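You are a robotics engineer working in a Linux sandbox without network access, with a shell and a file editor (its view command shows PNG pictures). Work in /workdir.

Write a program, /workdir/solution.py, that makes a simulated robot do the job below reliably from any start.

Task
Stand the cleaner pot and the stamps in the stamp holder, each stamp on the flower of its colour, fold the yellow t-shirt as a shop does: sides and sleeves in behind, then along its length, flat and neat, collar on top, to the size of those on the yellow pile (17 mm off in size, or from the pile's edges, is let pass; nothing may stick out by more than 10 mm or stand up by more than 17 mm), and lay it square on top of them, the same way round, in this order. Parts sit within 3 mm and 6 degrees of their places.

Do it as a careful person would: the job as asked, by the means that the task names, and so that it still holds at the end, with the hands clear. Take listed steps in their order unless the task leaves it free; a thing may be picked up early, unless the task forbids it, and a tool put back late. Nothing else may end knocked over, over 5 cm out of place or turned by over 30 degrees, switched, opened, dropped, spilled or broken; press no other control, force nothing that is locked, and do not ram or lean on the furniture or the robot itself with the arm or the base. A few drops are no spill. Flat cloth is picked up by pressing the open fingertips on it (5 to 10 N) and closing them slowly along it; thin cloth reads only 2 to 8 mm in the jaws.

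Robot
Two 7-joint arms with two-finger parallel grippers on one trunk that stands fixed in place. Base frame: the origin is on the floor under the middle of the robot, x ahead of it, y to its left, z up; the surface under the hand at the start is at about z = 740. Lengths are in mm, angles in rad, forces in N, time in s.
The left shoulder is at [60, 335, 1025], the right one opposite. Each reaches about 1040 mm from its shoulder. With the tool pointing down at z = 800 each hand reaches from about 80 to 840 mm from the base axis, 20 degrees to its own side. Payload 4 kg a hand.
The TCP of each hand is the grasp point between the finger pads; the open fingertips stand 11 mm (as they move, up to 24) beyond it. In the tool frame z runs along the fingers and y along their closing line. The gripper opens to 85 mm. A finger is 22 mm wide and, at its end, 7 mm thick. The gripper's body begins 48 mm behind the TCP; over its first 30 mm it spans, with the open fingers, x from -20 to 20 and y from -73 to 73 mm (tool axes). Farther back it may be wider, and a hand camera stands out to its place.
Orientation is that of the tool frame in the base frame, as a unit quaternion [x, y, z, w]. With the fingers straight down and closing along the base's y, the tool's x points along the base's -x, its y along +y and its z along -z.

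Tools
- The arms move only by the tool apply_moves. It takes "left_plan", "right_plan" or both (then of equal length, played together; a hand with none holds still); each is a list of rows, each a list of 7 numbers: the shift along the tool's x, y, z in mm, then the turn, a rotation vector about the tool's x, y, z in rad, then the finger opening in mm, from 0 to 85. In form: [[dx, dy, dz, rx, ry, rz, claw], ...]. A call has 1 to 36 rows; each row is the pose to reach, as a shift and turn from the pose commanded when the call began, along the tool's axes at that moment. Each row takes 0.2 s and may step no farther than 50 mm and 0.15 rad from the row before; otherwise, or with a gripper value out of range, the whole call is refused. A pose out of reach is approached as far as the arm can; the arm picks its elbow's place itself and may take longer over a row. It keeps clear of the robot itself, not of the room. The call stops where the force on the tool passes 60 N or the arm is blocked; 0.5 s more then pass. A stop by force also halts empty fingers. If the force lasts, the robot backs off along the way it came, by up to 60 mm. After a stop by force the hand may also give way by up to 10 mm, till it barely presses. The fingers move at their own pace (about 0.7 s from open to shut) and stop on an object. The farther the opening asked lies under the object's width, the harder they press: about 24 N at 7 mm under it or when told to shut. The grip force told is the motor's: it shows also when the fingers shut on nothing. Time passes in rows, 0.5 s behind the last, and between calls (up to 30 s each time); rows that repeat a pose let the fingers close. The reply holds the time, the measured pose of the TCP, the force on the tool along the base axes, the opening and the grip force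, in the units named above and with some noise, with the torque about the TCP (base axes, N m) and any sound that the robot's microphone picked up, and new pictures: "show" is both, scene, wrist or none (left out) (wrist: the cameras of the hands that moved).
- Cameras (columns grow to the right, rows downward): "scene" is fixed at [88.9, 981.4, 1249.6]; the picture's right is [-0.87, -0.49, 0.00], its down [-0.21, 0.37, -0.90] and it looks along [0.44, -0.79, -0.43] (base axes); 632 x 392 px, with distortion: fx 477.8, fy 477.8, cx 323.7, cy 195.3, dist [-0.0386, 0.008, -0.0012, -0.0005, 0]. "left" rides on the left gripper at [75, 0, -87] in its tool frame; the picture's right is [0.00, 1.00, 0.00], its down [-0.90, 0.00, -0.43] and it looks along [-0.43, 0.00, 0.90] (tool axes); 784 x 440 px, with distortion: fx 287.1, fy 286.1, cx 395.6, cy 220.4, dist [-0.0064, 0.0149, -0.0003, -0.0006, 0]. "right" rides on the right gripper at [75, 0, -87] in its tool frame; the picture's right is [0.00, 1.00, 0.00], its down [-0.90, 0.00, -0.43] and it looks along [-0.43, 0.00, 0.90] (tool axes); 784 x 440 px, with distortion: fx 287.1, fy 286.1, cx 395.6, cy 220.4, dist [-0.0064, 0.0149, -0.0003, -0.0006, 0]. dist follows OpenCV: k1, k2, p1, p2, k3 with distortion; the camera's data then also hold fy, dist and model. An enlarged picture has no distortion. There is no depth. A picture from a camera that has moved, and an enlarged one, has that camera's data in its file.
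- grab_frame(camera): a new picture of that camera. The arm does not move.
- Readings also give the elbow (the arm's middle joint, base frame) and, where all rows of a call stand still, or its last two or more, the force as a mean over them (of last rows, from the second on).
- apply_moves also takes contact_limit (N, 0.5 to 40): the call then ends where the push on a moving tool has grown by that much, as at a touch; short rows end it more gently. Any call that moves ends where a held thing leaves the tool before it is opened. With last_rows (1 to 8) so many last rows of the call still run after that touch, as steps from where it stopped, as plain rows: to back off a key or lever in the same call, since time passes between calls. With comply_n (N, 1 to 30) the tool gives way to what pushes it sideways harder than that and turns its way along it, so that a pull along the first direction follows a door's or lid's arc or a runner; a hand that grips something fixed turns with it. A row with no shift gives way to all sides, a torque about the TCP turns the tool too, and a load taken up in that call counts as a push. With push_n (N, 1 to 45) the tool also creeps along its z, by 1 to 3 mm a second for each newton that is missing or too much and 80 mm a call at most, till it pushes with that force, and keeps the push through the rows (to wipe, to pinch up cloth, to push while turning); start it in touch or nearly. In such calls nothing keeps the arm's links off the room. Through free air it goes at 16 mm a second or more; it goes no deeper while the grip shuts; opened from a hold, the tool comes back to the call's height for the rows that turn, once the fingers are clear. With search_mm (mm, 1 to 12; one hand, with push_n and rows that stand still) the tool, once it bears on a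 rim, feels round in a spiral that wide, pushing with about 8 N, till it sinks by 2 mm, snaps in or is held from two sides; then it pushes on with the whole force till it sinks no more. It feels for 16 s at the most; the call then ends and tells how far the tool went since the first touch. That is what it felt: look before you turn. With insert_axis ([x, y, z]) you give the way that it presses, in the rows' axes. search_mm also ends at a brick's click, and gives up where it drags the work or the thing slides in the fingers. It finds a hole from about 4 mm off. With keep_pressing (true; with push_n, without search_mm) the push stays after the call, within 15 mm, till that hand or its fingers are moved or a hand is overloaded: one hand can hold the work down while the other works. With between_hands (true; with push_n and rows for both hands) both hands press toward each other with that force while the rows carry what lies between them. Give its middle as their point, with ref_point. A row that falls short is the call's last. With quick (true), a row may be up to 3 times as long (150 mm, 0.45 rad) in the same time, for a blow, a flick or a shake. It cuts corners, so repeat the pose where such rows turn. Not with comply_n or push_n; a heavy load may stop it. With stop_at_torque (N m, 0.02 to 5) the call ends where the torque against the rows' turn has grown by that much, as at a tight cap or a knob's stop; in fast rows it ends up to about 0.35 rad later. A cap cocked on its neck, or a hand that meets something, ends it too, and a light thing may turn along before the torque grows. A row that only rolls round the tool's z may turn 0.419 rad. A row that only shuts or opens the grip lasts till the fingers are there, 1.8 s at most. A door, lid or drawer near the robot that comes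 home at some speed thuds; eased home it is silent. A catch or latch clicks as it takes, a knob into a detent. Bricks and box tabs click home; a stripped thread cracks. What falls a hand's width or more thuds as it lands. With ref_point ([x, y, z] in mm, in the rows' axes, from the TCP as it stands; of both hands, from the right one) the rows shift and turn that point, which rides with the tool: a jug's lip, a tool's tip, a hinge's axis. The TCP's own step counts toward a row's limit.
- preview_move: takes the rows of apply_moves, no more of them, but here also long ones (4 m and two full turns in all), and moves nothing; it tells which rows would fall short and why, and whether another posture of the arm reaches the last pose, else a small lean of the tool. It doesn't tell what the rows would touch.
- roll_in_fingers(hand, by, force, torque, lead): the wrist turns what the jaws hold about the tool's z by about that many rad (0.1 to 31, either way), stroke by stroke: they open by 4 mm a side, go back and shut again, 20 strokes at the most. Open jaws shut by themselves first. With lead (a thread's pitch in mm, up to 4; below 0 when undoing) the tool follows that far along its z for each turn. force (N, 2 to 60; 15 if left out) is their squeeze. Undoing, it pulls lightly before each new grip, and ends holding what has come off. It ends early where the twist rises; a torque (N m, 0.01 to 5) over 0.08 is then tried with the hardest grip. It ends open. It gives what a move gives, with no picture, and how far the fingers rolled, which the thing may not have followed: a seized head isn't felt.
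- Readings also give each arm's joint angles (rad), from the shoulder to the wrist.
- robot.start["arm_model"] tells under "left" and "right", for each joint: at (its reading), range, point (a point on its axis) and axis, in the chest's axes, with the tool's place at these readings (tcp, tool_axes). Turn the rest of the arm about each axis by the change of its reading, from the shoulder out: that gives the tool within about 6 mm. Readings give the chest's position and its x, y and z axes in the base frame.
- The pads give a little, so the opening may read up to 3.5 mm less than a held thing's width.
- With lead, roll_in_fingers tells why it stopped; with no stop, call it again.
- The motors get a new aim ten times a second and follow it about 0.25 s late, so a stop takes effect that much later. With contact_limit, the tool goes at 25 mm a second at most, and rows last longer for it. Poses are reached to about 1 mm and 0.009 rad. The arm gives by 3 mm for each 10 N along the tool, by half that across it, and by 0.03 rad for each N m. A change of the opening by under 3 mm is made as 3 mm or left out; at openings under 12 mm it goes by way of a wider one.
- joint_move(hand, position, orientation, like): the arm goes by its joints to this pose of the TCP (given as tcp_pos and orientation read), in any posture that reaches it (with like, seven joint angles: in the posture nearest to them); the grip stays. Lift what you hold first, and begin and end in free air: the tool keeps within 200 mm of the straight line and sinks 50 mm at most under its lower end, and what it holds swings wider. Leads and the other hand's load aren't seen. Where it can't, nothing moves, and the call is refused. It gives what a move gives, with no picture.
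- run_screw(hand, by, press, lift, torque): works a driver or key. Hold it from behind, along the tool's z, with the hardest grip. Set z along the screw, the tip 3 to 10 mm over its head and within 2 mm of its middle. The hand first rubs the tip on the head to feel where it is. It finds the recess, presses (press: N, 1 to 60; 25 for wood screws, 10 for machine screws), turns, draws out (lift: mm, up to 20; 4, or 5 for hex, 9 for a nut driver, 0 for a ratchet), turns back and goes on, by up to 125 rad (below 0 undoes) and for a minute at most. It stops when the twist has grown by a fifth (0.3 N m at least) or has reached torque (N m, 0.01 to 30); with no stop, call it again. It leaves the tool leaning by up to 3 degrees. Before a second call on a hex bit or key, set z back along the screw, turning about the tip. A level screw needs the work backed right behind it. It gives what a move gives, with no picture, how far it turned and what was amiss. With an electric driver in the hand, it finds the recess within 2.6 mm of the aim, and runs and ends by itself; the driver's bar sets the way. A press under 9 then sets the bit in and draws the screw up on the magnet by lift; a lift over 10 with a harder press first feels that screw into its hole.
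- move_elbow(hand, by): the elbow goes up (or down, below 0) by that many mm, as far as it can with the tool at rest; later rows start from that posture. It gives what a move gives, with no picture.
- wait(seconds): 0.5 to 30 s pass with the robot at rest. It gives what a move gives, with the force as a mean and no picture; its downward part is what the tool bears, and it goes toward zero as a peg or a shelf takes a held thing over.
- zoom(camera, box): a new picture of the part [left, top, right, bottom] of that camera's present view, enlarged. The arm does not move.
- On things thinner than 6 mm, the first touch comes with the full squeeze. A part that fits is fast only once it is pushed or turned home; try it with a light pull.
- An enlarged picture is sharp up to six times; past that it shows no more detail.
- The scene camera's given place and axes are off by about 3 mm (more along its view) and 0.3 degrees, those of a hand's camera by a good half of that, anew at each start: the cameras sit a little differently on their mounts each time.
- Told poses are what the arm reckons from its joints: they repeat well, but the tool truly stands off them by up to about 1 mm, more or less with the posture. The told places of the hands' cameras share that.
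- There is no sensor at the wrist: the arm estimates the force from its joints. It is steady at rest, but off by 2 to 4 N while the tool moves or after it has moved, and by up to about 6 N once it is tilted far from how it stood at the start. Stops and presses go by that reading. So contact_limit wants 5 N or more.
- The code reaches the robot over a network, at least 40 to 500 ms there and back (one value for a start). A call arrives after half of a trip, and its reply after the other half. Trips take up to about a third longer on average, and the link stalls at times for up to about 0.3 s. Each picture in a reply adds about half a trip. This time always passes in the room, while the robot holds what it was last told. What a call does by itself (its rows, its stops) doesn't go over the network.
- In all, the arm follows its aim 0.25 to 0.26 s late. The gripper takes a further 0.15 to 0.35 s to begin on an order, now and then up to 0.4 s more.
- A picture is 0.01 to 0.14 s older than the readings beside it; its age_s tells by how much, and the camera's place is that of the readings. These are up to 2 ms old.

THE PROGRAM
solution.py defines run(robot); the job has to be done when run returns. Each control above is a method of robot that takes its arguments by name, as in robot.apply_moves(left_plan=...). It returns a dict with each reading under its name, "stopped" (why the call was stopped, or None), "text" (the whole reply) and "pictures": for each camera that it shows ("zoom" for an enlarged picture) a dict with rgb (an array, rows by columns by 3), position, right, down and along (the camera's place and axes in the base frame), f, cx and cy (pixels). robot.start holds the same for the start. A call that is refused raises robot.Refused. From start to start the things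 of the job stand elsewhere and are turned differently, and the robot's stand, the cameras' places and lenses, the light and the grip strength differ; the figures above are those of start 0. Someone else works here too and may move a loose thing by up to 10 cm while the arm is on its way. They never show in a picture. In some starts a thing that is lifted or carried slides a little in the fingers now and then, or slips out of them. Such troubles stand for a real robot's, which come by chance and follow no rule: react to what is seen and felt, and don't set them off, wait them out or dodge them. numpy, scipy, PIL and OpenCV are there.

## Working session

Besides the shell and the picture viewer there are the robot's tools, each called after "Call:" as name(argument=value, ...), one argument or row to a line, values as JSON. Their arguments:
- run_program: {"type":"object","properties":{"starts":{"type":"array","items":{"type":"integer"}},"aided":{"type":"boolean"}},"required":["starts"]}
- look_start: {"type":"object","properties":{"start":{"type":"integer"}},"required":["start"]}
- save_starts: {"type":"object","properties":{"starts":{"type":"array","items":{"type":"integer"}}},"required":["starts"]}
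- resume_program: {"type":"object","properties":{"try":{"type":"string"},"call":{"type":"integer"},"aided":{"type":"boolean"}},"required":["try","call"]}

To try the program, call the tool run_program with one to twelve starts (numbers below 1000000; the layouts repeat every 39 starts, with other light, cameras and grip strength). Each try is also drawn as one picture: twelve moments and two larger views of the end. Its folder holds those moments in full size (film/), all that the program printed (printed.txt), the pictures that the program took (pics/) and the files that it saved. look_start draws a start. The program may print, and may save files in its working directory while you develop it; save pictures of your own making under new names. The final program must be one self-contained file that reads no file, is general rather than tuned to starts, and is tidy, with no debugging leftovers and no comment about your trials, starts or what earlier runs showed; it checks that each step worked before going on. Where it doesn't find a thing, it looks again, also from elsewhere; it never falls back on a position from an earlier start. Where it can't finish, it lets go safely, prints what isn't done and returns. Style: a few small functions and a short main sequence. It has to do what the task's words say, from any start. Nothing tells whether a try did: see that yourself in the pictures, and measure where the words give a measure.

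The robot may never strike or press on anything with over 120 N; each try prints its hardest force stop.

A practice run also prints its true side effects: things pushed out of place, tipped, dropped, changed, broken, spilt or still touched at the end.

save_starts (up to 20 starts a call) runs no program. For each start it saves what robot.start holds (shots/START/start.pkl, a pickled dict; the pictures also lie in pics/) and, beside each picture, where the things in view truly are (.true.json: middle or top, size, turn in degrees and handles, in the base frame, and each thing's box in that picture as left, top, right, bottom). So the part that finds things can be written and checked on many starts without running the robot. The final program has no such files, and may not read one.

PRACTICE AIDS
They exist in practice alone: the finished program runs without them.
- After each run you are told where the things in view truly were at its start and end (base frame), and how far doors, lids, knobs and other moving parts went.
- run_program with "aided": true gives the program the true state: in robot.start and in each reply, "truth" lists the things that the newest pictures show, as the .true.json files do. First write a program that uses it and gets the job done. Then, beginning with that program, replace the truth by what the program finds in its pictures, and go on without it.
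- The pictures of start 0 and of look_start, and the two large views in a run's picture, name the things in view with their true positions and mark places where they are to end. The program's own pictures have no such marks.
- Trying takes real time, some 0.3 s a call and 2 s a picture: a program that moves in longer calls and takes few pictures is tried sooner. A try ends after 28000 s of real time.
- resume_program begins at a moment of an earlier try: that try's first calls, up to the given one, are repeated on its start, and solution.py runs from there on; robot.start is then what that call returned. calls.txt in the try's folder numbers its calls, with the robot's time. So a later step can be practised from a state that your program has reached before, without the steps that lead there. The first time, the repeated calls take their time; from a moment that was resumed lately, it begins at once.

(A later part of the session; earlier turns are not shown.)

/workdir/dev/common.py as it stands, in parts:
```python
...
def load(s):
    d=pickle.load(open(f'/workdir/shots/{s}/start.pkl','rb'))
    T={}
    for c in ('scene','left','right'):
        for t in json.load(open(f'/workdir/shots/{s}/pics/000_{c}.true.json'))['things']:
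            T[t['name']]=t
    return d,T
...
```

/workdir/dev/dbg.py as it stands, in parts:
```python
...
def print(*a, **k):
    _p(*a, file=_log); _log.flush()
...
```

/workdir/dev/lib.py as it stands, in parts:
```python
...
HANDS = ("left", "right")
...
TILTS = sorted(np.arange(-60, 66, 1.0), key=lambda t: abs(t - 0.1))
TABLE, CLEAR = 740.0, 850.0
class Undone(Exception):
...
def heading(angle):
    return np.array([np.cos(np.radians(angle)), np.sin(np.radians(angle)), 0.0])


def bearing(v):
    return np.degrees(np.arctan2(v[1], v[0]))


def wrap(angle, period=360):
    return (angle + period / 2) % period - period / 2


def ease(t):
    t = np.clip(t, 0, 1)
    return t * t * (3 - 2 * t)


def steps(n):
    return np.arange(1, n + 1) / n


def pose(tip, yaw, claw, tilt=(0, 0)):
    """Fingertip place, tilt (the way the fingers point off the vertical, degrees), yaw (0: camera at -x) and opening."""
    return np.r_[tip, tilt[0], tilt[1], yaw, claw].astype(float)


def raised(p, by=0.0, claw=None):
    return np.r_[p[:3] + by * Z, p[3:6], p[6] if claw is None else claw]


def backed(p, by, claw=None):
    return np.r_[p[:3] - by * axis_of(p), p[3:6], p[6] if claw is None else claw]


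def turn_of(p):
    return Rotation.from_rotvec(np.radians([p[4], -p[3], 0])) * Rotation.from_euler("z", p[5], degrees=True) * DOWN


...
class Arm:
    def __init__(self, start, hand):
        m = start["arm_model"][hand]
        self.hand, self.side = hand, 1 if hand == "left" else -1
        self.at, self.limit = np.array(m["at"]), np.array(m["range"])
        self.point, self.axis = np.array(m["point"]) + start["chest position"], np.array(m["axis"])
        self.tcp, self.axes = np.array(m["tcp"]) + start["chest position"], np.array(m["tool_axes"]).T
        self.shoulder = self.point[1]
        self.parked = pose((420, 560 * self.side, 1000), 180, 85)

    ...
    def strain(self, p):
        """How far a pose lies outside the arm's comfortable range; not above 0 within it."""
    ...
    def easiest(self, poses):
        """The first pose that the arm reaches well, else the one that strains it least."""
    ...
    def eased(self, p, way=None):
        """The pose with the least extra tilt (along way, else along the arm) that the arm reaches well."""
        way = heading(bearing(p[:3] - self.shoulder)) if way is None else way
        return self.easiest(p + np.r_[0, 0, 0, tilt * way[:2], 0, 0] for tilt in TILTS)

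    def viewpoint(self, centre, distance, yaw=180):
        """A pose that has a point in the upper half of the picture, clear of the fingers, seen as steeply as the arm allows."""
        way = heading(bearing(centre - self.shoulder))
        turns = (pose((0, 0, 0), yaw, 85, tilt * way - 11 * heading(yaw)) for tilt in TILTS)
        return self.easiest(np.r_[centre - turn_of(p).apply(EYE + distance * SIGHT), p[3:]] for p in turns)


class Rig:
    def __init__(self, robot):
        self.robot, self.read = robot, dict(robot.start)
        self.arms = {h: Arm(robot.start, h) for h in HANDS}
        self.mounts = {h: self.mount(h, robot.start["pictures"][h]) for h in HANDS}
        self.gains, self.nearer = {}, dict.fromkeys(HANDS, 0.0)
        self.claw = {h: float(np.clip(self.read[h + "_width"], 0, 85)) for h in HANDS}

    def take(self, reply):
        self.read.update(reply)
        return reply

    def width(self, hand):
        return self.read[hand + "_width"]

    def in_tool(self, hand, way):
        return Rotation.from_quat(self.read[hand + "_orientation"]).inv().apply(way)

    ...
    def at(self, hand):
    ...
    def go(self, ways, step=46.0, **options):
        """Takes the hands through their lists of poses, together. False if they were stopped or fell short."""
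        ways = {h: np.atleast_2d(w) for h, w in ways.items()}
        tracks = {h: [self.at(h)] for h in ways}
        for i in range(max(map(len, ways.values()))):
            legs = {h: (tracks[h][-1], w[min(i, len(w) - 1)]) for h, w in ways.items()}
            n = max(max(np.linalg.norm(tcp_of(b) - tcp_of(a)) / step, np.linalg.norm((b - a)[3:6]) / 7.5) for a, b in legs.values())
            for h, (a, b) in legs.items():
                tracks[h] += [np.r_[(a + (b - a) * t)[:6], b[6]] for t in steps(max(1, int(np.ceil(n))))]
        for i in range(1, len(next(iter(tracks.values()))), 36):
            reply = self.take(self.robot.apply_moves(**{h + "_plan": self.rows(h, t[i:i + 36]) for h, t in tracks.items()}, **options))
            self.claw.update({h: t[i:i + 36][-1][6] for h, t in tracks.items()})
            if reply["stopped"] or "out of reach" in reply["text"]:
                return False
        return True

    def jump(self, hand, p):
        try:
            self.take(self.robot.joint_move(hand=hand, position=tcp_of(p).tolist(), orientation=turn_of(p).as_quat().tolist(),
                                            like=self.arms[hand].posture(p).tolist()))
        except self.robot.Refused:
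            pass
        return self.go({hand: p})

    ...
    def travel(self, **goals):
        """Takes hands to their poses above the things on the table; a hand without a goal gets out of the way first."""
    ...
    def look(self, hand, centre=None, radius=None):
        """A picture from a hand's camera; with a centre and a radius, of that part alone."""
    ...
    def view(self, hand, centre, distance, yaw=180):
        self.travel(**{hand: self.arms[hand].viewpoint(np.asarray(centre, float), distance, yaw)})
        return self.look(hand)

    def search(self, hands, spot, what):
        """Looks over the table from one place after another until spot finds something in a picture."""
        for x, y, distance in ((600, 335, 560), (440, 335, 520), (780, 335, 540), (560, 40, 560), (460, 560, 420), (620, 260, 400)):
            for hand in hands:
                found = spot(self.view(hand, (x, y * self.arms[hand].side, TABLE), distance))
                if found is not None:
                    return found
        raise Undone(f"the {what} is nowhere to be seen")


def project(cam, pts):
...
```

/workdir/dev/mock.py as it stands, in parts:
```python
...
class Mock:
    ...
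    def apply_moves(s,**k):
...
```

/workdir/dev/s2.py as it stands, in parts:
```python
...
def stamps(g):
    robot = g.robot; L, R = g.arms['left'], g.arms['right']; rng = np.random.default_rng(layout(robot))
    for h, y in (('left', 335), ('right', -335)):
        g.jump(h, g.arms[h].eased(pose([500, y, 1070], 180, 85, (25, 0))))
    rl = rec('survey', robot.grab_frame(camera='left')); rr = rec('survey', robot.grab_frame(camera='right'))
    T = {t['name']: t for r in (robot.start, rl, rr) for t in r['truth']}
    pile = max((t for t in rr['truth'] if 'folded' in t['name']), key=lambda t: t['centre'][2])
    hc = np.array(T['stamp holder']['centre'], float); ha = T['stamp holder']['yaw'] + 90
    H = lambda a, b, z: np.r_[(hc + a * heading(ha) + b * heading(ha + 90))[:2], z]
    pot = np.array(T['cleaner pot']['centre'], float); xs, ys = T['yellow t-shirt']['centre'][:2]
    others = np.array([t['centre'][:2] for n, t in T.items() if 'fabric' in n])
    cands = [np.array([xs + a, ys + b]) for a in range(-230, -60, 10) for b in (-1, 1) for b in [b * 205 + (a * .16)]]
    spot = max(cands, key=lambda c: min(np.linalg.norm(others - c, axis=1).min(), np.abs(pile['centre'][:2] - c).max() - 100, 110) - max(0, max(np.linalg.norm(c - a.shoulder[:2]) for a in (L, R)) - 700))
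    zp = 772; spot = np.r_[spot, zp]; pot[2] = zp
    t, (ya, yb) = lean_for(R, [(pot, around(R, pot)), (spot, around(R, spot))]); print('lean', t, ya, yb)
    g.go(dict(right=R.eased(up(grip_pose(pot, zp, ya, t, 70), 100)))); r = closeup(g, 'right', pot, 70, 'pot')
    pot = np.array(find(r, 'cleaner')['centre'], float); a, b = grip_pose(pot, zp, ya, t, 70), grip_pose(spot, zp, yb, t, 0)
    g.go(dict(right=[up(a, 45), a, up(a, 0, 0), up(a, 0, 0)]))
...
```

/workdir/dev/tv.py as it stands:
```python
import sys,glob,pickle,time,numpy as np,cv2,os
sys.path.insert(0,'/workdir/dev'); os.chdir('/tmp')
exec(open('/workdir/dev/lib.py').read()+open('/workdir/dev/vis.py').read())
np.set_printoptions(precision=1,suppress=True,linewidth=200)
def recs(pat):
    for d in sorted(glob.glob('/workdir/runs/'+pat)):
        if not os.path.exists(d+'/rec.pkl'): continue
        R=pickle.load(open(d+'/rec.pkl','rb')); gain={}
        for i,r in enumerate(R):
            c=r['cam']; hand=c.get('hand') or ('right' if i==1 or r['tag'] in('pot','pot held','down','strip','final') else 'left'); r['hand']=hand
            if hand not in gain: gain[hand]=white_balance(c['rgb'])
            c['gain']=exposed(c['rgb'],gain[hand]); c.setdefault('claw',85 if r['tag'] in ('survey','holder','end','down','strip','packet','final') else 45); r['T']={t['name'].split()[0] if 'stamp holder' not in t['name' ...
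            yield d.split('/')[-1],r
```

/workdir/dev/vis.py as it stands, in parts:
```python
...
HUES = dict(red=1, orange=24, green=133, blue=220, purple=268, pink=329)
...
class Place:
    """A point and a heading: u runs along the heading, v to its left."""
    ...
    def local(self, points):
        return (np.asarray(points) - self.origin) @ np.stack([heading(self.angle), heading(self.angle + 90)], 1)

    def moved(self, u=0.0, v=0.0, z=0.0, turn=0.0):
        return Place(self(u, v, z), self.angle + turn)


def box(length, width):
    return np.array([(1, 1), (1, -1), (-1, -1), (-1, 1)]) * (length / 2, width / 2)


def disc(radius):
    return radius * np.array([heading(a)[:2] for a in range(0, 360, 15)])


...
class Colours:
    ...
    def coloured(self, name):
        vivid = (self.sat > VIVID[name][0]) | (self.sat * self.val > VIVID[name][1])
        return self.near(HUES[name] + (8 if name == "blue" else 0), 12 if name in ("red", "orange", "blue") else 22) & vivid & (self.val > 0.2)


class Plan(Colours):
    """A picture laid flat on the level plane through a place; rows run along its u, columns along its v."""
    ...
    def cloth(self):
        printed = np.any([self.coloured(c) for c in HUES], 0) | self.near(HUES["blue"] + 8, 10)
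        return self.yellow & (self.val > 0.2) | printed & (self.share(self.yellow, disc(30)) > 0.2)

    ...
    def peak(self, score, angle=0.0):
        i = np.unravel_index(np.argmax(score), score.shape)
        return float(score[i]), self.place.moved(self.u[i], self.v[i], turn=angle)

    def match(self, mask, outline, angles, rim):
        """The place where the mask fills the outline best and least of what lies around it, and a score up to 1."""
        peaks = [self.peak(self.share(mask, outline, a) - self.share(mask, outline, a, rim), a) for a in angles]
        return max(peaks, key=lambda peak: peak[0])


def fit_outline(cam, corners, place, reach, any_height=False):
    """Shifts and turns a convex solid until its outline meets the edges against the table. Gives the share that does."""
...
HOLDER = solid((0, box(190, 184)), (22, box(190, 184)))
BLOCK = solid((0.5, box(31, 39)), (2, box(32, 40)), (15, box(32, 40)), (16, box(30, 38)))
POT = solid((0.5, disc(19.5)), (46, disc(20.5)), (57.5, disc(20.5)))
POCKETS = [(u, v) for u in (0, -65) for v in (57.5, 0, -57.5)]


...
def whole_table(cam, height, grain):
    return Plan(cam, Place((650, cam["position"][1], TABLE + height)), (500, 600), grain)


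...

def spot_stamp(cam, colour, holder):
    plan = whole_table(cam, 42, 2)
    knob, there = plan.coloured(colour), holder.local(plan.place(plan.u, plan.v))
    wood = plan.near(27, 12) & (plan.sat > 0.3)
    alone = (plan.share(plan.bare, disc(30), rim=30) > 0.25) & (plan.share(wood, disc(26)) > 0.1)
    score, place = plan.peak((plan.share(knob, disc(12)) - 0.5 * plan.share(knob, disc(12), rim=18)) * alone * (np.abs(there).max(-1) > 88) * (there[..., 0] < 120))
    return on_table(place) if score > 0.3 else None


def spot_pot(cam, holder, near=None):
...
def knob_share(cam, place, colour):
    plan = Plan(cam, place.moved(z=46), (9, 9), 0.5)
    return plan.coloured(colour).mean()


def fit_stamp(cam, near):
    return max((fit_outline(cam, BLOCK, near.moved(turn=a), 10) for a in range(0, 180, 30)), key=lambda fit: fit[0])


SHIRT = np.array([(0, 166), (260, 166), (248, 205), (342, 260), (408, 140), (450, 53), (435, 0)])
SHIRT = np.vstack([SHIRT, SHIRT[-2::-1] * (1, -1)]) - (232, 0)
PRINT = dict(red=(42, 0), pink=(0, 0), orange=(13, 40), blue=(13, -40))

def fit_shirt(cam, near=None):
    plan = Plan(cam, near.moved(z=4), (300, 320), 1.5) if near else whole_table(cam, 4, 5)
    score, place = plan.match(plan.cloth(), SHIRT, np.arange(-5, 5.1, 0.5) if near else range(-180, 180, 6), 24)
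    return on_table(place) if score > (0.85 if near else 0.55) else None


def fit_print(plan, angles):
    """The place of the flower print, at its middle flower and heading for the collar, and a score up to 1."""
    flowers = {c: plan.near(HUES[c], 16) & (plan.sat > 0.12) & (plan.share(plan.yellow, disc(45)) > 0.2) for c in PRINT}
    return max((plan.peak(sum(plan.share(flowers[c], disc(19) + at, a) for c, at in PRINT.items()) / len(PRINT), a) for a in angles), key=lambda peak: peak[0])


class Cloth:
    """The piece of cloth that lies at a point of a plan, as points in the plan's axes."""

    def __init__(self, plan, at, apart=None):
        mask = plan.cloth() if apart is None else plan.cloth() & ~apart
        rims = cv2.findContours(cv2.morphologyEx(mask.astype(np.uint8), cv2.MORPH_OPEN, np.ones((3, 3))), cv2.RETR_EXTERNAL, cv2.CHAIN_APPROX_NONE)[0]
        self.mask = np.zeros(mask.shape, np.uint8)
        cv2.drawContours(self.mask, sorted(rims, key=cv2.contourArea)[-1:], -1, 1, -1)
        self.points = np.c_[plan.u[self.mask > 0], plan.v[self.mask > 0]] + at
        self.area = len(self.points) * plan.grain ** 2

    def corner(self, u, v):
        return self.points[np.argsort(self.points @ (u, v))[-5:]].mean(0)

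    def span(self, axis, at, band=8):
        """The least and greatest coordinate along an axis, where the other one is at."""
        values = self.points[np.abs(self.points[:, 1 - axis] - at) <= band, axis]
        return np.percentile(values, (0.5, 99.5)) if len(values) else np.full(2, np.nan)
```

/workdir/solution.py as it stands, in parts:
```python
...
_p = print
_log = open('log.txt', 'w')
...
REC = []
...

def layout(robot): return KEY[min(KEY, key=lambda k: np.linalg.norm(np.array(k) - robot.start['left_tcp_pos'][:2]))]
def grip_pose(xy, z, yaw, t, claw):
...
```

View /workdir/viz/a.png

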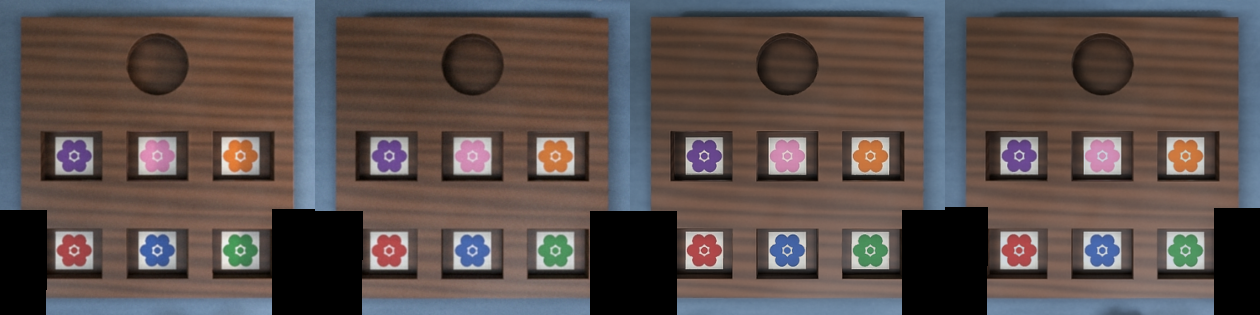

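```bash
cd /workdir; cat > dev/task1.py <<'E'


class Thing:
    """The pot or a stamp: its height, where it is gripped, how wide it is there, and where it was last seen."""

    def __init__(self, name):
        self.name, self.is_pot, self.place = name, name == "pot", None
        self.solid, self.top, self.waist, self.width = (POT, 58, 32, 40.5) if self.is_pot else (BLOCK, 48, 23, 23.7)
        self.label = "cleaner pot" if self.is_pot else name + " stamp"

    def grip(self, place, lean):
        p = pose(place(z=self.waist + 12), place.angle + 180, self.width + (30 if self.is_pot else 22), lean * heading(place.angle))
        return backed(p, -12)

    def turns(self, arm, place):
        """The ways round in which the thing may stand at a place, the handiest first."""
        ahead = bearing(place.origin - arm.shoulder)
        angles = ahead + np.array([0, 30, -30, 60, -60]) if self.is_pot else [wrap(place.angle, 180)]
        return [Place(place.origin, a) for a in angles]

    def plan(self, arm, sources, targets):
        """The least lean of the hand with which it reaches both a source and a target: strain, lean, source, target."""
        def best(places, lean):
            return min(((max(0, *(arm.strain(raised(self.grip(p, lean), z)) for z in (0, LIFT))), p) for p in places), key=lambda b: b[0])
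        plans = [(best(sources, lean), best(targets, lean), lean) for lean in TILTS[:90:3] if lean > -25]
        return min(((max(a[0], b[0]), lean, a[1], b[1]) for a, b, lean in plans), key=lambda plan: plan[0])

    def spot(self, cam, holder):
        return spot_pot(cam, holder) if self.is_pot else spot_stamp(cam, self.name, holder)

    def fit(self, cam, near, holder=None):
        """The exact place in a close picture, or None. With the holder given, near may be rough."""
        if holder and self.is_pot:
            near = spot_pot(cam, holder, near)
        if near is None:
            return None
        share, place = fit_stamp(cam, near) if holder and not self.is_pot else fit_outline(cam, self.solid, near, 8 if self.is_pot else 5)
        return place if share > 0.4 and (self.is_pot or knob_share(cam, place, self.name) > 0.12) else None

    def is_held(self, rig, hand):
        return abs(rig.width(hand) - self.width) < 3.5


class Holder:
    def __init__(self, rig):
        self.rig = rig
        self.find()
        cam = rig.look("left", self.place(), 125)
        _, fitted = fit_outline(cam, HOLDER, self.place, 5, any_height=True)
        rig.nearer["left"] += (TABLE - fitted.origin[2]) / cam["along"][2]
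        score, colours, self.place = max((read_labels(cam, self.place.moved(turn=a)) for a in (0, 90, 180, -90)), key=lambda r: r[0])
        if score < 0.15:
            raise Undone("the flowers in the stamp holder cannot be made out")
        self.pockets = dict(zip(["pot"] + colours, [POT_POCKET] + POCKETS))
        self.refit(rig.look("left", self.place(), 125))

    def find(self, angle=0.0):
        for _ in range(3):
            rough = self.rig.search(["left"], spot_holder, "stamp holder")
            self.place = Place(rough.origin, angle + wrap(rough.angle - angle, 90))
            self.rig.travel(left=self.rig.arms["left"].viewpoint(self.place(), 290))
            if self.refit(self.rig.look("left", self.place(), 125), 12):
                return
        raise Undone("the stamp holder cannot be made out")

    def refit(self, cam, reach=6):
        share, place = fit_outline(cam, HOLDER, self.place, reach)
        if share > 0.25:
            self.place = place
        return share > 0.25

    def pocket(self, thing):
        return self.place.moved(*self.pockets[thing.name], POCKET_FLOOR)


LIFT = 78


def carried(p, source, target):
    """The pose that a hand comes to as what it holds goes from one place to another."""
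    turn = Place((0, 0, 0), target.angle - source.angle)
    return pose(target(*source.local(p[:3]), p[2] - source.origin[2]), p[5] + turn.angle, p[6], turn(*p[3:5]))


def held_place(rig, hand, thing, place, p):
    """Where the thing is now, which was at a place when the hand had the pose p."""
    now = rig.at(hand)
    near = Place(now[:3] + (turn_of(now) * turn_of(p).inv()).apply(place.origin - p[:3]), place.angle + now[5] - p[5])
    return thing.fit(rig.look(hand, near(z=20), 48), near) or near


def pick(rig, hand, thing, targets, holder):
    """Lifts a thing. Gives the place where it hangs and the target that suits the grip, or None if it was not there."""
    arm = rig.arms[hand]
    rig.travel(**{hand: arm.eased(pose(thing.place(z=thing.top + 55), 180 + thing.turns(arm, thing.place)[0].angle * thing.is_pot, 85))})
    place = thing.fit(rig.look(hand, thing.place(z=25), 60), thing.place, holder)
    if place is None:
        return None
    _, lean, source, target = thing.plan(arm, thing.turns(arm, place), targets)
    rig.go({hand: [raised(thing.grip(source, lean), z) for z in (LIFT, thing.top - thing.waist + 12)]})
    place = thing.fit(rig.look(hand, source(z=25), 50), source)
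    if place is None:
        return None
    place = Place(place.origin, source.angle if thing.is_pot else place.angle)
    grip = thing.grip(place, lean)
    if not rig.go({hand: [raised(grip, thing.top - thing.waist + 8), grip]}, contact_limit=12):
        return None
    rig.go({hand: [raised(grip, claw=0)] * 2})
    gripped = rig.at(hand)
    if not (thing.is_held(rig, hand) and rig.go({hand: raised(gripped, LIFT)}) and thing.is_held(rig, hand)):
        rig.go({hand: [raised(rig.at(hand), claw=grip[6])] * 2})
        return None
    held = held_place(rig, hand, thing, place, gripped)
    return Place(held.origin, place.angle if thing.is_pot else held.angle), target


def lower(rig, hand, p, above):
    """Lowers a hand gently till what it holds touches. Gives how far above the pose that was."""
    rig.go({hand: [raised(p, above)] * 2})
    rig.go({hand: raised(p, above)})
    rig.go({hand: raised(p, -3)}, step=1.5, contact_limit=6)
    return rig.at(hand)[2] - p[2]


def release(rig, hand, thing):
    p = raised(rig.at(hand), claw=thing.width + (20 if thing.is_pot else 12))
    rig.go({hand: [p, p, raised(p, 45), rig.arms[hand].eased(raised(p, LIFT))]})


def set_down(rig, hand, thing, p, place):
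    rig.travel(**{hand: raised(p, LIFT)})
    if thing.is_held(rig, hand):
        lower(rig, hand, p, 12)
        thing.place = place
    release(rig, hand, thing)


def bring_nearer(rig, thing, holder):
    """The right hand puts a thing on a bare patch of table that the left one reaches too."""
    patch = rig.search(["right"], lambda cam: spot_bare_patch(cam, [a.shoulder for a in rig.arms.values()]), "room for the " + thing.label)
    picked, thing.place = pick(rig, "right", thing, thing.turns(rig.arms["right"], patch), holder.place), None
    if picked:
        set_down(rig, "right", thing, carried(rig.at("right"), *picked), patch)


def insert(rig, thing, holder):
    """The left hand takes a thing to its pocket. If it does not sink in there, it is put back. True if it stands in it."""
    source = thing.place
    picked, thing.place = pick(rig, "left", thing, [holder.pocket(thing)], holder.place), None
    if picked is None:
        return False
    held, lifted = picked[0], rig.at("left")
    rig.travel(left=raised(carried(lifted, held, holder.pocket(thing)), LIFT - POCKET_FLOOR))
    found = holder.refit(rig.look("left"))
    if found and thing.is_held(rig, "left") and lower(rig, "left", carried(lifted, held, holder.pocket(thing)), 14) < 4 and thing.is_held(rig, "left"):
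        release(rig, "left", thing)
        return True
    set_down(rig, "left", thing, raised(lifted, -LIFT), source)
    holder.find(holder.place.angle)
    return False


def stand_in_holder(rig, thing, holder):
    left = rig.arms["left"]
    for _ in range(8):
        hands = HANDS[::-1] if thing.is_pot else HANDS
        thing.place = thing.place or rig.search(hands, lambda cam: thing.spot(cam, holder.place), thing.label)
        if np.linalg.norm((thing.place.origin - left.shoulder)[:2]) > 830:
            bring_nearer(rig, thing, holder)
        elif insert(rig, thing, holder):
            return
    raise Undone(f"the {thing.label} does not go into the holder")


def fill_holder(rig):
    holder = Holder(rig)
    for name in holder.pockets:
        stand_in_holder(rig, Thing(name), holder)
    return holder.place
E
python3 - <<'E'
v=open('/workdir/dev/vis.py').read()
v=v.replace('''POCKETS = [(u, v) for u in (0, -65) for v in (57.5, 0, -57.5)]
''','''POT_POCKET, POCKETS, POCKET_FLOOR = (62, 0), [(u, v) for u in (0, -65) for v in (57.5, 0, -57.5)], 13
''')
v=v.replace('''def spot_stamp(''','''def read_labels(cam, place):
    """How plainly the least plain flower shows, the flowers' colours pocket by pocket, and the place."""
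    plans = [Plan(cam, place.moved(u, v, POCKET_FLOOR), (12, 12), 0.5) for u, v in POCKETS]
    shares = np.array([[plan.coloured(c).mean() for c in HUES] for plan in plans])
    pockets, colours = linear_sum_assignment(-shares)
    return shares[pockets, colours].min(), [list(HUES)[c] for c in colours], place


def spot_bare_patch(cam, shoulders):
    plan = whole_table(cam, 0, 4)
    free = (plan.share(plan.bare, disc(40)) > 0.98) & (plan.share(plan.bare | plan.cloth(), disc(72)) > 0.97)
    farthest = np.max([np.linalg.norm((plan.place(plan.u, plan.v) - s)[..., :2], axis=-1) for s in shoulders], 0)
    score, place = plan.peak(free * (820 - farthest))
    return place if score > 0 else None


def spot_stamp(''')
open('/workdir/dev/vis.py','w').write(v)
E
python3 - <<'E'
exec(open('/workdir/dev/tv.py').read())
for d,r in recs('01[34]*'):
    c,T,tag=r['cam'],r['T'],r['tag']
    if tag=='survey':
        p=spot_bare_patch(c,[np.array([60,335,0]),np.array([60,-335,0])]); y=T.get('yellow')
        print(d,r['hand'],p and p.origin, y and y['centre'], p and y and p.origin[:2]-y['centre'][:2], 'pot',T.get('cleaner',{}).get('centre'))
E
```

```text
013_start0 left None [576.0, 1.0, 742.0] None pot [707.0, -271.0, 769.0]
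013_start0 right [ 414.  -262.1  740. ] [576.0, 1.0, 742.0] [-162.  -263.1] pot [707.0, -271.0, 769.0]
013_start2 left [766.  -36.9 740. ] [526.0, -99.0, 742.0] [240.   62.1] pot [698.0, -400.0, 769.0]
013_start2 right [ 414.  -327.7  740. ] [526.0, -99.0, 742.0] [-112.  -228.7] pot [698.0, -400.0, 769.0]
013_start23 left [658.   59.1 740. ] [726.0, -149.0, 742.0] [-68.  208.1] pot [769.0, -400.0, 769.0]
013_start23 right [658.   55.9 740. ] [726.0, -149.0, 742.0] [-68.  204.9] pot [769.0, -400.0, 769.0]
013_start24 left None [676.0, -99.0, 742.0] None pot [929.0, -316.0, 769.0]
013_start24 right [ 478.  -339.3  740. ] [676.0, -99.0, 742.0] [-198.  -240.3] pot [929.0, -316.0, 769.0]
013_start38 left [466.  263.1 740. ] [576.0, 51.0, 742.0] [-110.   212.1] pot [657.0, -293.0, 769.0]
013_start38 right [ 582.  -187.3  740. ] [576.0, 51.0, 742.0] [   6.  -238.3] pot [657.0, -293.0, 769.0]
013_start5 left [474.  279.6 740. ] [526.0, 51.0, 742.0] [-52.  228.6] pot [621.0, -222.0, 769.0]
013_start5 right [778.   -7.2 740. ] [526.0, 51.0, 742.0] [252.  -58.2] pot [621.0, -222.0, 769.0]
014_start0 left [526.  235.5 740. ] [576.0, 1.0, 742.0] [-50.  234.5] pot [707.0, -271.0, 769.0]
014_start0 right [ 378.  -258.5  740. ] [576.0, 1.0, 742.0] [-198.  -259.5] pot [707.0, -271.0, 769.0]
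014_start13 left [530.  195.7 740. ] [626.0, 1.0, 742.0] [-96.  194.7] pot [876.0, -381.0, 769.0]
014_start13 right [ 430.  -258.2  740. ] [626.0, 1.0, 742.0] [-196.  -259.2] pot [876.0, -381.0, 769.0]
014_start15 left [498.  222.4 740. ] [626.0, -49.0, 742.0] [-128.   271.4] pot [727.0, -384.0, 769.0]
014_start15 right [ 430.  -285.4  740. ] [626.0, -49.0, 742.0] [-196.  -236.4] pot [727.0, -384.0, 769.0]
014_start2 left [766.  -28.2 740. ] [526.0, -99.0, 742.0] [240.   70.8] pot [698.0, -400.0, 769.0]
014_start2 right [ 354.  -335.7  740. ] [526.0, -99.0, 742.0] [-172.  -236.7] pot [698.0, -400.0, 769.0]
014_start23 left [662.   55.2 740. ] [726.0, -149.0, 742.0] [-64.  204.2] pot [769.0, -400.0, 769.0]
014_start23 right [662.   67.9 740. ] [726.0, -149.0, 742.0] [-64.  216.9] pot [769.0, -400.0, 769.0]
014_start24 left None [676.0, -99.0, 742.0] None pot [929.0, -316.0, 769.0]
014_start24 right [530.   88.8 740. ] [676.0, -99.0, 742.0] [-146.   187.8] pot [929.0, -316.0, 769.0]
014_start31 left [382.  315.9 740. ] [576.0, 1.0, 742.0] [-194.   314.9] pot [741.0, -306.0, 769.0]
014_start31 right None [576.0, 1.0, 742.0] None pot [741.0, -306.0, 769.0]
014_start37 left [ 598.  -176.3  740. ] [676.0, 51.0, 742.0] [ -78.  -227.3] pot [828.0, -214.0, 769.0]
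014_start37 right None [676.0, 51.0, 742.0] None pot [828.0, -214.0, 769.0]
014_start5 left [470.  279.3 740. ] [526.0, 51.0, 742.0] [-56.  228.3] pot [621.0, -222.0, 769.0]
014_start5 right [778.   -7.3 740. ] [526.0, 51.0, 742.0] [252.  -58.3] pot [621.0, -222.0, 769.0]
014_start7 left [774.   22.9 740. ] [526.0, 1.0, 742.0] [248.   21.9] pot [744.0, -298.0, 769.0]
014_start7 right [ 358.  -259.5  740. ] [526.0, 1.0, 742.0] [-168.  -260.5] pot [744.0, -298.0, 769.0]
```

```bash
cd /workdir; python3 - <<'E'
v=open('dev/vis.py').read()
v=v.replace('''def spot_bare_patch(cam, shoulders):
    plan = whole_table(cam, 0, 4)
    free = (plan.share(plan.bare, disc(40)) > 0.98) & (plan.share(plan.bare | plan.cloth(), disc(72)) > 0.97)
    farthest = np.max([np.linalg.norm((plan.place(plan.u, plan.v) - s)[..., :2], axis=-1) for s in shoulders], 0)
    score, place = plan.peak(free * (820 - farthest))
''','''def spot_bare_patch(cam, shoulders, holder):
    plan = whole_table(cam, 0, 4)
    points = plan.place(plan.u, plan.v)
    free = (plan.share(plan.bare, disc(48)) > 0.99) & (plan.share(plan.bare | plan.cloth(), disc(72)) > 0.97) & (holder.local(points)[..., 0] < 0)
    farthest = np.max([np.linalg.norm((points - s)[..., :2], axis=-1) for s in shoulders], 0)
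    score, place = plan.peak(free * (820 - farthest))
''')
a=v.index('class Cloth:')
v=v[:a]+'''def spot_pile(cam):
    plan = whole_table(cam, PILE_TOP, 4)
    score, place = plan.match(plan.cloth(), box(*PILE), range(-90, 90, 6), 30)
    return place if score > 0.55 else None


def fit_pile(cam, near):
    _, rough = fit_print(Plan(cam, near, (170, 170), 2), range(0, 360, 6))
    score, flower = fit_print(Plan(cam, rough, (80, 80), 0.8), np.arange(-6, 6.1, 0.5))
    return Place(flower(71), wrap(flower.angle)) if score > 0.55 else None


def cloth_points(plan, apart=None):
    """The points of the largest piece of cloth in a plan, leaving out the pile at the place apart."""
    mask = plan.cloth()
    if apart:
        mask &= np.any(np.abs(apart.local(plan.place(plan.u, plan.v))) > np.array(PILE) / 2 + 3, -1)
    rims = cv2.findContours(cv2.morphologyEx(mask.astype(np.uint8), cv2.MORPH_OPEN, np.ones((3, 3))), cv2.RETR_EXTERNAL, cv2.CHAIN_APPROX_NONE)[0]
    filled = cv2.drawContours(np.zeros(mask.shape, np.uint8), sorted(rims, key=cv2.contourArea)[-1:], -1, 1, -1) > 0
    if filled.sum() < 5000:
        raise Undone("the t-shirt is not where it was laid")
    return plan.place(plan.u[filled], plan.v[filled])


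class Cloth:
    """Points of cloth, one to the square millimetre, measured in the axes of a place."""

    def __init__(self, points, place):
        self.points, self.place, self.uv = points, place, place.local(points)

    def corner(self, u, v):
        return self.uv[np.argsort(self.uv @ (u, v))[-5:]].mean(0)

    def span(self, axis, at=None, band=8):
        """The least and greatest coordinate along an axis, overall or about where the other one is at."""
        off = np.zeros(len(self.uv)) if at is None else np.abs(self.uv[:, 1 - axis] - at)
        return np.percentile(self.uv[off <= off.min() + band, axis], (0.2, 99.8))

    def squared(self):
        """The same, measured along its middle line from the middle of its rear edge."""
        rear, front = self.span(0)
        stations = np.linspace(rear + 25, front - 50, 8)
        slope, offset = np.polyfit(stations, [self.span(1, u).mean() for u in stations], 1)
        middle = self.place.moved(0, offset, turn=np.degrees(np.arctan(slope)))
        return Cloth(self.points, middle.moved(Cloth(self.points, middle).span(0, 0, 70)[0]))
'''
v=v.replace('''PRINT = dict(''','''PILE, PILE_TOP = (229, 189), 35
PRINT = dict(''')
open('dev/vis.py','w').write(v)
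s=open('dev/lib.py').read()
s=s.replace('''    def search(self, hands, spot, what):
        """Looks over the table from one place after another until spot finds something in a picture."""
        for x, y, distance in ((600, 335, 560), (440, 335, 520), (780, 335, 540), (560, 40, 560), (460, 560, 420), (620, 260, 400)):
''','''    def search(self, hands, spot, what, first=(600, 335, 560)):
        """Looks over the table from one place after another until spot finds something in a picture."""
        for x, y, distance in (first, (760, 335, 540), (440, 335, 520), (600, 40, 600), (440, 40, 520), (460, 560, 420), (620, 260, 400)):
''')
open('dev/lib.py','w').write(s)
t=open('dev/task1.py').read()
t=t.replace('''    patch = rig.search(["right"], lambda cam: spot_bare_patch(cam, [a.shoulder for a in rig.arms.values()]), "room for the " + thing.label)
''','''    shoulders = [a.shoulder for a in rig.arms.values()]
    patch = rig.search(["right"], lambda cam: spot_bare_patch(cam, shoulders, holder.place), "room for the " + thing.label, (holder.place(-170)[0], 40, 540))
''')
t=t.replace('''thing.spot(cam, holder.place), thing.label)''','''thing.spot(cam, holder.place), thing.label, (holder.place(thing.ahead)[0], 335, 540))''')
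t=t.replace('''        self.label = "cleaner pot" if self.is_pot else name + " stamp"
''','''        self.label, self.ahead = ("cleaner pot", 70) if self.is_pot else (name + " stamp", -130)
''')
open('dev/task1.py','w').write(t)
E
cat > dev/task2.py <<'E'


FIRST_FOLD, WIDTH, LENGTH = 99, 184, 226
P = dict(anchor=1, open3=36, inset3=0, roll3=6, wipe=20, land3=15, way4="v", open4=44, inset4=0, roll4=15, force4=8)


def find_pile(rig):
    for distance in (360, 420, 300):
        rough = rig.search(["right"], spot_pile, "yellow pile", (540, 400, 540))
        pile = fit_pile(rig.view("right", rough(), distance), rough)
        if pile:
            return pile
    raise Undone("the yellow pile cannot be made out")


def find_shirt(rig):
    """The place of the spread t-shirt: the middle of its hem, heading for the collar."""
    for hand in ("right", "left", "right"):
        rough = rig.search([hand], fit_shirt, "t-shirt", (600, 20, 600))
        shirt = fit_shirt(rig.view(hand, rough(-15), 600), rough)
        if shirt:
            return shirt.moved(SHIRT[0, 0])
    raise Undone("the t-shirt does not lie spread out")


def measure(rig, hand, place, length, across, pile, height=6):
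    """Looks down on the cloth that runs ahead from a place."""
    middle = place.moved(length / 2, np.mean(across), height)
    cam = rig.view(hand, middle(), 1.35 * np.ptp(across) + 30)
    return Cloth(cloth_points(Plan(cam, middle, (length / 2 + 50, np.ptp(across) / 2 + 30), 1), pile), place)


def follow(rig, path):
    return rig.go({h: [poses[h] for poses in path] for h in path[0]})


def pinch(rig, grips, inward=None, force=7, over=8):
    """Presses the open fingertips on the cloth and closes them. At an edge, the finger on the cloth's side stays where it is."""
    rig.travel(**{h: rig.arms[h].eased(backed(p, 110)) for h, p in grips.items()})
    if not rig.go({h: [backed(p, over + by) for by in (30, 10, 0)] for h, p in grips.items()}):
        return 0
    plans = {}
    for h, p in grips.items():
        sweep = np.sign(rig.in_tool(h, inward[h])[1]) * P["anchor"] if inward else 0
        closing = [(p[6] - w, w if w >= 12 else 0) for w in np.r_[np.arange(p[6] - 4, 0, -4), 0, 0, 0]]
        plans[h + "_plan"] = [[0, sweep * shut / 2, 0, 0, 0, 0, float(w)] for shut, w in [(0, p[6])] * (4 + over // 5) + closing]
    reply = rig.take(rig.robot.apply_moves(push_n=force, **plans))
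    rig.claw.update(dict.fromkeys(grips, 0))
    if reply["stopped"]:
        rig.go({h: [rig.at(h)] * 2 for h in grips})
    return min(rig.width(h) for h in grips)


def let_go(rig, hands, opening=18, wipe=(0, 0, 0)):
    """Opens the fingers and draws them off the cloth, sideways first by the wipe, which strokes a pinched edge flat."""
    at = {h: raised(rig.at(h), claw=opening) for h in hands}
    off = {h: p + np.r_[wipe, 0, 0, 0, 0] for h, p in at.items()}
    rig.go({h: [at[h], backed((at[h] + p) / 2, 1), backed(p, 6), backed(p, 25), rig.arms[h].eased(raised(backed(p, 25), 50))] for h, p in off.items()})


def swing(rig, ends, rises, n=14):
    """Takes the hands over an arc to their end poses."""
    starts = {h: rig.at(h) for h in ends}

    def between(h, t):
        a, b = starts[h], ends[h]
        return np.r_[a[:3] + (b - a)[:3] * (1 - np.cos(np.pi * t)) / 2 + rises[h] * np.sin(np.pi * t) * Z, (a + (b - a) * ease(1.3 * t))[3:6], 0]
    return follow(rig, [{h: rig.arms[h].eased(between(h, t)) for h in ends} for t in steps(n)])


def turn_over(rig, shirt, strip):
    """Lifts the t-shirt along the line of its first fold and lays it face down, with that side and sleeve on its back."""
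    def bar(middle, lean=0, claw=0, way=None):
        return {h: rig.arms[h].eased(pose(middle(u), middle.angle + 180, claw, lean * heading(middle.angle + 90)), way) for h, u in zip(HANDS, (-188, 188))}
    if pinch(rig, bar(shirt.moved(210, FIRST_FOLD), claw=28, way=heading(shirt.angle))) < 1:
        return False
    a, b = shirt.moved(210, FIRST_FOLD - 60, 385), strip.moved(210, 275, 385)
    path = [bar(shirt.moved(210, FIRST_FOLD - 60 * ease(t), 4 + 381 * ease(0.1 + 0.9 * t))) for t in steps(12)]
    path += [bar(Place(a() + (b() - a()) * t, a.angle + (b.angle - a.angle) * t), 35 * t) for t in ease(steps(18))]
    down = [(275, 385)] * 3 + [(277, 367), (275, 353), (267, 340), (249, 325), (224, 305)] + [(224 - 295 * t, 305 - 289 * t) for t in steps(12)] + [(-91, 12)]
    done = follow(rig, path + [bar(strip.moved(210, v, z), 35) for v, z in down])
    let_go(rig, HANDS)
    return done


def fold_side(rig, cloth):
    """Folds the far side and its sleeve over, by the corners of the hem and the cuff."""
    strip, hem, cuff = cloth.place, cloth.corner(-1, 1) + (16, 0), cloth.corner(0.27, 0.96) - (2, 8)
    grips, ends, rises = {}, {}, {}
    for h, (u, v), yaw, z in zip(HANDS, (hem, cuff), (strip.angle + 180, strip.angle + 344), (12, 18)):
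        near = cloth.span(1, u)[0] + 15 * (1 - P["anchor"])
        reach = v - cloth.span(1, u)[0]
        grips[h] = rig.arms[h].eased(pose(strip(u, v), yaw, 36), heading(yaw + 180))
        ends[h] = pose(strip(u, near + 2 * WIDTH + 13 - reach, z), yaw, 0, 40 * heading(strip.angle + 90))
        rises[h] = 0.8 * (reach - WIDTH)
    done = pinch(rig, grips, dict.fromkeys(HANDS, -heading(strip.angle + 90))) > 1 and swing(rig, ends, rises)
    let_go(rig, HANDS)
    return done


def fold_length(rig, cloth):
    """Folds the collar end over onto the hem, by the edges of the shoulders."""
    strip, back = cloth.place, -heading(cloth.place.angle)
    forward, hem = heading(strip.angle + 90), cloth.span(0)[1] + 9 - 2 * LENGTH
    grips, ends = {}, {}
    for h, v, lean in zip(HANDS, (-74, 74), (16, 0)):
        edge = cloth.span(0, v, 4)[1] - P["inset3"]
        grips[h] = rig.arms[h].eased(pose(strip(edge, v), strip.angle + 270, P["open3"], lean * forward + P["roll3"] * back), forward)
        ends[h] = rig.arms[h].eased(pose(strip(cloth.span(0)[1] - edge - hem + P["land3"], v, 22), strip.angle + 270, 0, lean * forward))
    ends["left"][3] = max(ends["left"][3], ends["right"][3] + 12)
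    done = pinch(rig, grips, dict.fromkeys(HANDS, back), over=18) > 1 and swing(rig, ends, dict.fromkeys(HANDS, 80), 18)
    let_go(rig, HANDS, 24, P["wipe"] * back)
    return done


def corner_grip(arm, cloth, ahead):
    """A pose for pinching all layers at a corner of the collar end; the fingers point inward as far as the arm allows."""
    packet, side = cloth.place, arm.side
    front, inward = heading(packet.angle), -side * heading(packet.angle + 90)
    if P["way4"] == "v":
        u = LENGTH - 42
        tip, yaw, roll, free = packet(u, cloth.span(1, u)[int(side > 0)] - side * P["inset4"]), packet.angle + 180, inward, front
    else:
        v = cloth.span(1, LENGTH - 42)[int(side > 0)] - side * 18
        tip, yaw, roll, free = packet(cloth.span(0, v, 4)[1] - P["inset4"], v), packet.angle + 90, -front, inward * side
        ahead = 25 * (side > 0)
    poses = (pose(tip + 5 * Z, yaw, P["open4"], r * roll + (ahead + lean) * free) for r in np.arange(P["roll4"], -16, -3) for lean in TILTS[:72:3])
    return arm.easiest(poses), roll


def stack(rig, cloth, pile):
    """Lifts the folded t-shirt by the corners of its collar end and lays it on the pile, fold first."""
    left, packet, length = rig.arms["left"], cloth.place, cloth.span(0)[1]
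    goal = pile.moved(-length / 2)
    reach = goal(length - 42, WIDTH / 2 - 20) - left.shoulder
    short = max(np.linalg.norm(reach[:2]) - 930, 0) * heading(pile.angle - 45)
    lean = left.eased(pose(left.shoulder + reach - short, 180, 0))[3:5] @ heading(pile.angle)[:2]
    grips = {h: corner_grip(rig.arms[h], cloth, min(lean, 25) * (h == "left")) for h in HANDS}
    if pinch(rig, {h: g[0] for h, g in grips.items()}, {h: g[1] for h, g in grips.items()}, P["force4"], 28) < 2:
        let_go(rig, HANDS, 30)
        return False
    held, goal = {h: rig.at(h) for h in HANDS}, Place(goal() - short, goal.angle)
    hang = np.mean([packet.local(p[:3])[0] for p in held.values()])

    def hands(fold, u, z):
        return {h: rig.arms[h].eased(carried(p, packet, fold.moved(u - hang, 0, z))) for h, p in held.items()}
    a, b = packet.moved(15, 0, hang + 60), goal.moved(5, 0, hang + 30)
    path = [hands(packet, 15 + (hang - 15) * np.cos(t * np.pi / 2), (hang + 60) * np.sin(t * np.pi / 2)) for t in steps(9)]
    path += [hands(Place(a() + (b() - a()) * t, a.angle + (b.angle - a.angle) * t), 0, 0) for t in np.r_[ease(steps(20)), 1, 1]]
    path += [hands(goal, 5 + (hang - 5) * np.sin(t * np.pi / 2) ** 1.3, 8 + (hang - 15) * abs(np.cos(t * np.pi / 2)) ** 1.3) for t in steps(12)]
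    done = follow(rig, path[:31]) and follow(rig, path[31:])
    if done and short.any():
        let_go(rig, ["left"], 26)
        p = raised(rig.at("right"), 4)
        done = rig.go({"right": [rig.arms["right"].eased(p + np.r_[short * t, 0, 0, 0, 0]) for t in steps(8)]})
    let_go(rig, [h for h in HANDS if rig.claw[h] == 0], 26)
    return done


def fold_shirt(rig, holder):
    pile, shirt = find_pile(rig), find_shirt(rig)
    room = holder(0, -92)[1] - 45, pile()[1] + 585
    strip = Place((max(480, shirt()[0] + 80), min(room[0], max(room[1], 170)), TABLE), -90)
    if not turn_over(rig, shirt, strip):
        raise Undone("the t-shirt is not turned over")
    if not fold_side(rig, measure(rig, "right", strip, 450, (-110, 260), pile)):
        raise Undone("the t-shirt's second side is not folded")
    cloth = measure(rig, "right", strip, 450, (-125, 125), pile).squared()
    if not fold_length(rig, cloth):
        raise Undone("the t-shirt is not folded along its length")
    if not stack(rig, measure(rig, "left", cloth.place.moved(LENGTH, turn=180), LENGTH, (-125, 125), pile, 12).squared(), pile):
        raise Undone("the t-shirt is not on the pile")
    rig.view("right", pile(), 380, pile.angle + 180)


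def run(robot):
    rig = Rig(robot)
    try:
        for hand, arm in rig.arms.items():
            rig.jump(hand, arm.parked)
        fold_shirt(rig, fill_holder(rig))
    except Undone as undone:
        print("Not done:", undone)
    rig.travel()
E
cat > dev/wrap.py <<'E'


# ---- dev wrapper
import time, pickle, inspect, functools
np.set_printoptions(precision=1, suppress=True, linewidth=220)
T0 = time.time(); _p = print; _log = open('log.txt', 'w'); REC = []; G = {}
def print(*a, **k):
    if str(a[0]).startswith('Not done'): _p(*a)
    _p(*a, file=_log); _log.flush()
KEY = {(481, 552): 0, (507, 486): 1, (515, 358): 2, (510, 365): 3, (521, 349): 4, (427, 498): 5, (468, 276): 36, (477, 474): 7, (455, 396): 8, (472, 436): 9, (483, 480): 10, (541, 317): 11, (502, 209): 12, (469, 417): 13, (516, 264): 14, (512, 467): 15, (470, 337): 16, (485, 245): 17, (484, 399): 18, (478, 333): 19, (561, 529): 20, (515, 357): 21, (556, 505): 22, (505, 200): 23, (439, 321): 24, (425, 430): 25, (465, 283): 26, (465, 281): 27, (431, 332): 28, (487, 394): 29, (471, 272): 30, (478, 406): 31, (476, 409): 32, (462, 347): 33, (461, 289): 34, (462, 286): 35, (419, 467): 37, (500, 545): 38}
def layout(robot): return KEY[min(KEY, key=lambda k: np.linalg.norm(np.array(k) - robot.start['left_tcp_pos'][:2]))]
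def short(x):
    if isinstance(x, Place): return f'P({x.origin[0]:.1f},{x.origin[1]:.1f},{x.origin[2]:.0f},{x.angle:.1f})'
    if isinstance(x, Thing): return x.name
    if isinstance(x, Cloth):
        r, f = x.span(0)
        return f'Cloth {short(x.place)} area {len(x.uv)} u {r:.0f}..{f:.0f} v ' + ' '.join('%.0f:%.0f..%.0f' % (u, *x.span(1, u)) for u in np.linspace(r + 15, f - 45, 5)) + ' ends ' + ' '.join('%d:%.0f..%.0f' % (v, *x.span(0, v, 4)) for v in (-74, 0, 74))
    if isinstance(x, (tuple, list)): return '(' + ' '.join(map(short, x)) + ')'
    if isinstance(x, dict): return '{cam}' if 'rgb' in x else '{' + ' '.join(f'{k}:{short(v)}' for k, v in x.items()) + '}'
    if isinstance(x, (float, np.floating)): return f'{x:.2f}'
    return '' if isinstance(x, (Rig, Holder)) else str(x)
def stage(): return '/'.join(f.function for f in inspect.stack(0)[::-1] if f.function in STAGES)
def traced(name, owner=None, args=False, after=None):
    f = getattr(owner, name) if owner else globals()[name]
    @functools.wraps(f)
    def g(*a, **k):
        r = f(*a, **k); rig = G['rig']
        print(f"[{rig.read['time']:.0f}s {time.time()-T0:.0f}r #{G['n']}] {name}", short(a) if args else '', '->', short(r), after(rig, *a) if after else '')
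        return r
    setattr(owner, name, g) if owner else globals().__setitem__(name, g)
STAGES = ('find_pile', 'find_shirt', 'measure', 'stack', 'search', 'held_place', 'pick', 'insert', 'find', 'fold_shirt', 'bring_nearer', 'inspect_holder', 'inspect_pile')
class Spy:
    def __init__(s, robot): s.r = robot; s.start = robot.start; s.Refused = robot.Refused
    def __getattr__(s, name):
        def call(**k):
            G['n'] += 1; r = getattr(s.r, name)(**k)
            if r.get('truth'): G['truth'] = r['truth']
            odd = [l[:230] for l in r['text'].split('\n') if 'out of reach' in l]
            if (r.get('stopped') and 'contact_limit' not in k) or odd: print('  !!', f"#{G['n']}", name, stage(), r.get('stopped'), odd)
            return r
        return call
_look = Rig.look
def look(self, hand, centre=None, radius=None):
    cam = _look(self, hand, centre, radius)
    REC.append(dict(tag=stage(), n=G['n'], hand=hand, cam=cam, truth=G.pop('truth', None), at=self.at(hand), width=self.width(hand))); G['last'] = REC[-1]
    pickle.dump(REC[-1], open('rec.pkl', 'ab'))
    return cam
Rig.look = look
_init = Rig.__init__
def init(self, robot): _init(self, robot); G['rig'] = self
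Rig.__init__ = init
def true_of(word):
    t = next((t for t in G['last']['truth'] or [] if t['name'].startswith(word)), None)
    return t and {k: t[k] for k in ('centre', 'yaw', 'tilt', 'corners', 'top_z', 'neck') if k in t and (k != 'centre' or 'corners' not in t)}
def snap(rig, c, r=300):
    cam = rig.robot.start['pictures']['scene']; m = project(cam, c); k = r * cam["f"] / np.linalg.norm(np.asarray(c) - cam["position"]); h, w = cam["rgb"].shape[:2]
    z = rig.robot.zoom(camera="scene", box=[int(max(0, m[0] - k)), int(max(0, m[1] - k * .62)), int(min(w, m[0] + k)), int(min(h, m[1] + k * .62))])
    pickle.dump(dict(tag='snap', n=G['n'], cam=z['pictures']['zoom'], truth=G.pop('truth', None)), open('rec.pkl', 'ab'))
hands_of = lambda rig, *a: ' '.join(f'{h[0]}{rig.at(h)[:6]} w{rig.width(h)}' for h in HANDS)
traced('fit', Thing, after=lambda rig, t, *a: (t.name, true_of('cleaner' if t.is_pot else t.name)))
traced('refit', Holder, after=lambda rig, h, *a: (short(h.place), round(rig.nearer['left'], 1), true_of('stamp holder')))
traced('search', Rig); traced('lower', after=lambda rig, r, h, p, a: ((rig.at(h) - p)[:6], rig.width(h)))
for n in ('insert', 'bring_nearer', 'find_shirt', 'turn_over', 'fold_side', 'fold_length', 'stack'): traced(n)
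traced('find_pile', after=lambda *a: true_of('folded')); traced('measure', after=lambda *a: true_of('yellow'))
traced('pinch', after=lambda rig, r, g, *a: ' '.join(f'{h[0]} aim{p} got{(rig.at(h) - p)[:3]} w{rig.width(h)}' for h, p in g.items()))
traced('follow', after=hands_of); traced('squared', Cloth)
_stack = stack
def stack(rig, cloth, pile):
    global follow
    f = follow
    def g(rig, path):
        r = f(rig, path)
        if len(path) > 20: snap(rig, pile(-100, 0, 90), 220)
        return r
    follow = g; r = _stack(rig, cloth, pile); follow = f; G['pile'] = pile
    return r
_run = run
def run(robot):
    G['n'] = 0; pickle.dump(dict(robot.start), open('start.pkl', 'wb')); n = layout(robot); P.update(VAR.get(n, {})); print('layout', n, P)
    _run(Spy(robot))
    if 'pile' in G:
        pile = G['pile']; t = true_of('yellow'); snap(G['rig'], pile(), 170)
        if t: print('onpile', pile.local(t['corners']).ravel(), t['top_z'], true_of('folded'))
E
cat > dev/var.py <<'E'
VAR = {0: {}, 5: dict(inset4=10, open4=50), 7: dict(way4='u', roll4=9, wipe=0), 2: dict(anchor=0), 13: dict(inset3=6, open3=30, roll4=24),
       15: dict(way4='u', inset4=8, roll4=9, wipe=30), 23: dict(inset4=6), 24: dict(inset3=-4, roll4=6), 37: dict(inset4=6, wipe=0), 31: dict(anchor=0, way4='u', roll4=12),
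       12: dict(inset4=12, open4=40), 27: dict(force4=12, inset4=4)}
E
cat > dev/build.sh <<'E'
#!/bin/sh
cd /workdir/dev
if [ "$1" = final ]; then cat lib.py vis.py task1.py task2.py > ../solution.py; else cat lib.py vis.py task1.py task2.py wrap.py var.py $1 > ../solution.py; fi
python3 -m pyflakes ../solution.py 2>/dev/null; python3 -m py_compile ../solution.py
E
chmod +x dev/build.sh; dev/build.sh; python3 - <<'E'
import json
L=json.load(open('/workdir/dev/layouts.json'))
print({k:tuple(round(x) for x in v[:2]) for k,v in L.items()})
E
```

```text
{'0': (576, 1), '1': (626, 51), '2': (526, -99), '3': (576, -99), '4': (626, -99), '5': (526, 51), '6': (576, -99), '7': (526, 1), '8': (526, 1), '9': (569, 41), '10': (526, -49), '11': (576, -99), '12': (676, -149), '13': (626, 1), '14': (626, -49), '15': (626, -49), '16': (576, -99), '17': (576, -99), '18': (676, 1), '19': (676, -49), '20': (676, 1), '21': (576, -99), '22': (514, -46), '23': (726, -149), '24': (676, -99), '25': (618, -34), '26': (526, -149), '27': (626, -149), '28': (676, -49), '29': (526, -49), '30': (662, -113), '31': (576, 1), '32': (576, 1), '33': (626, -49), '34': (526, -99), '35': (626, -149), '36': (626, -149), '37': (676, 51), '38': (576, 51)}
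```

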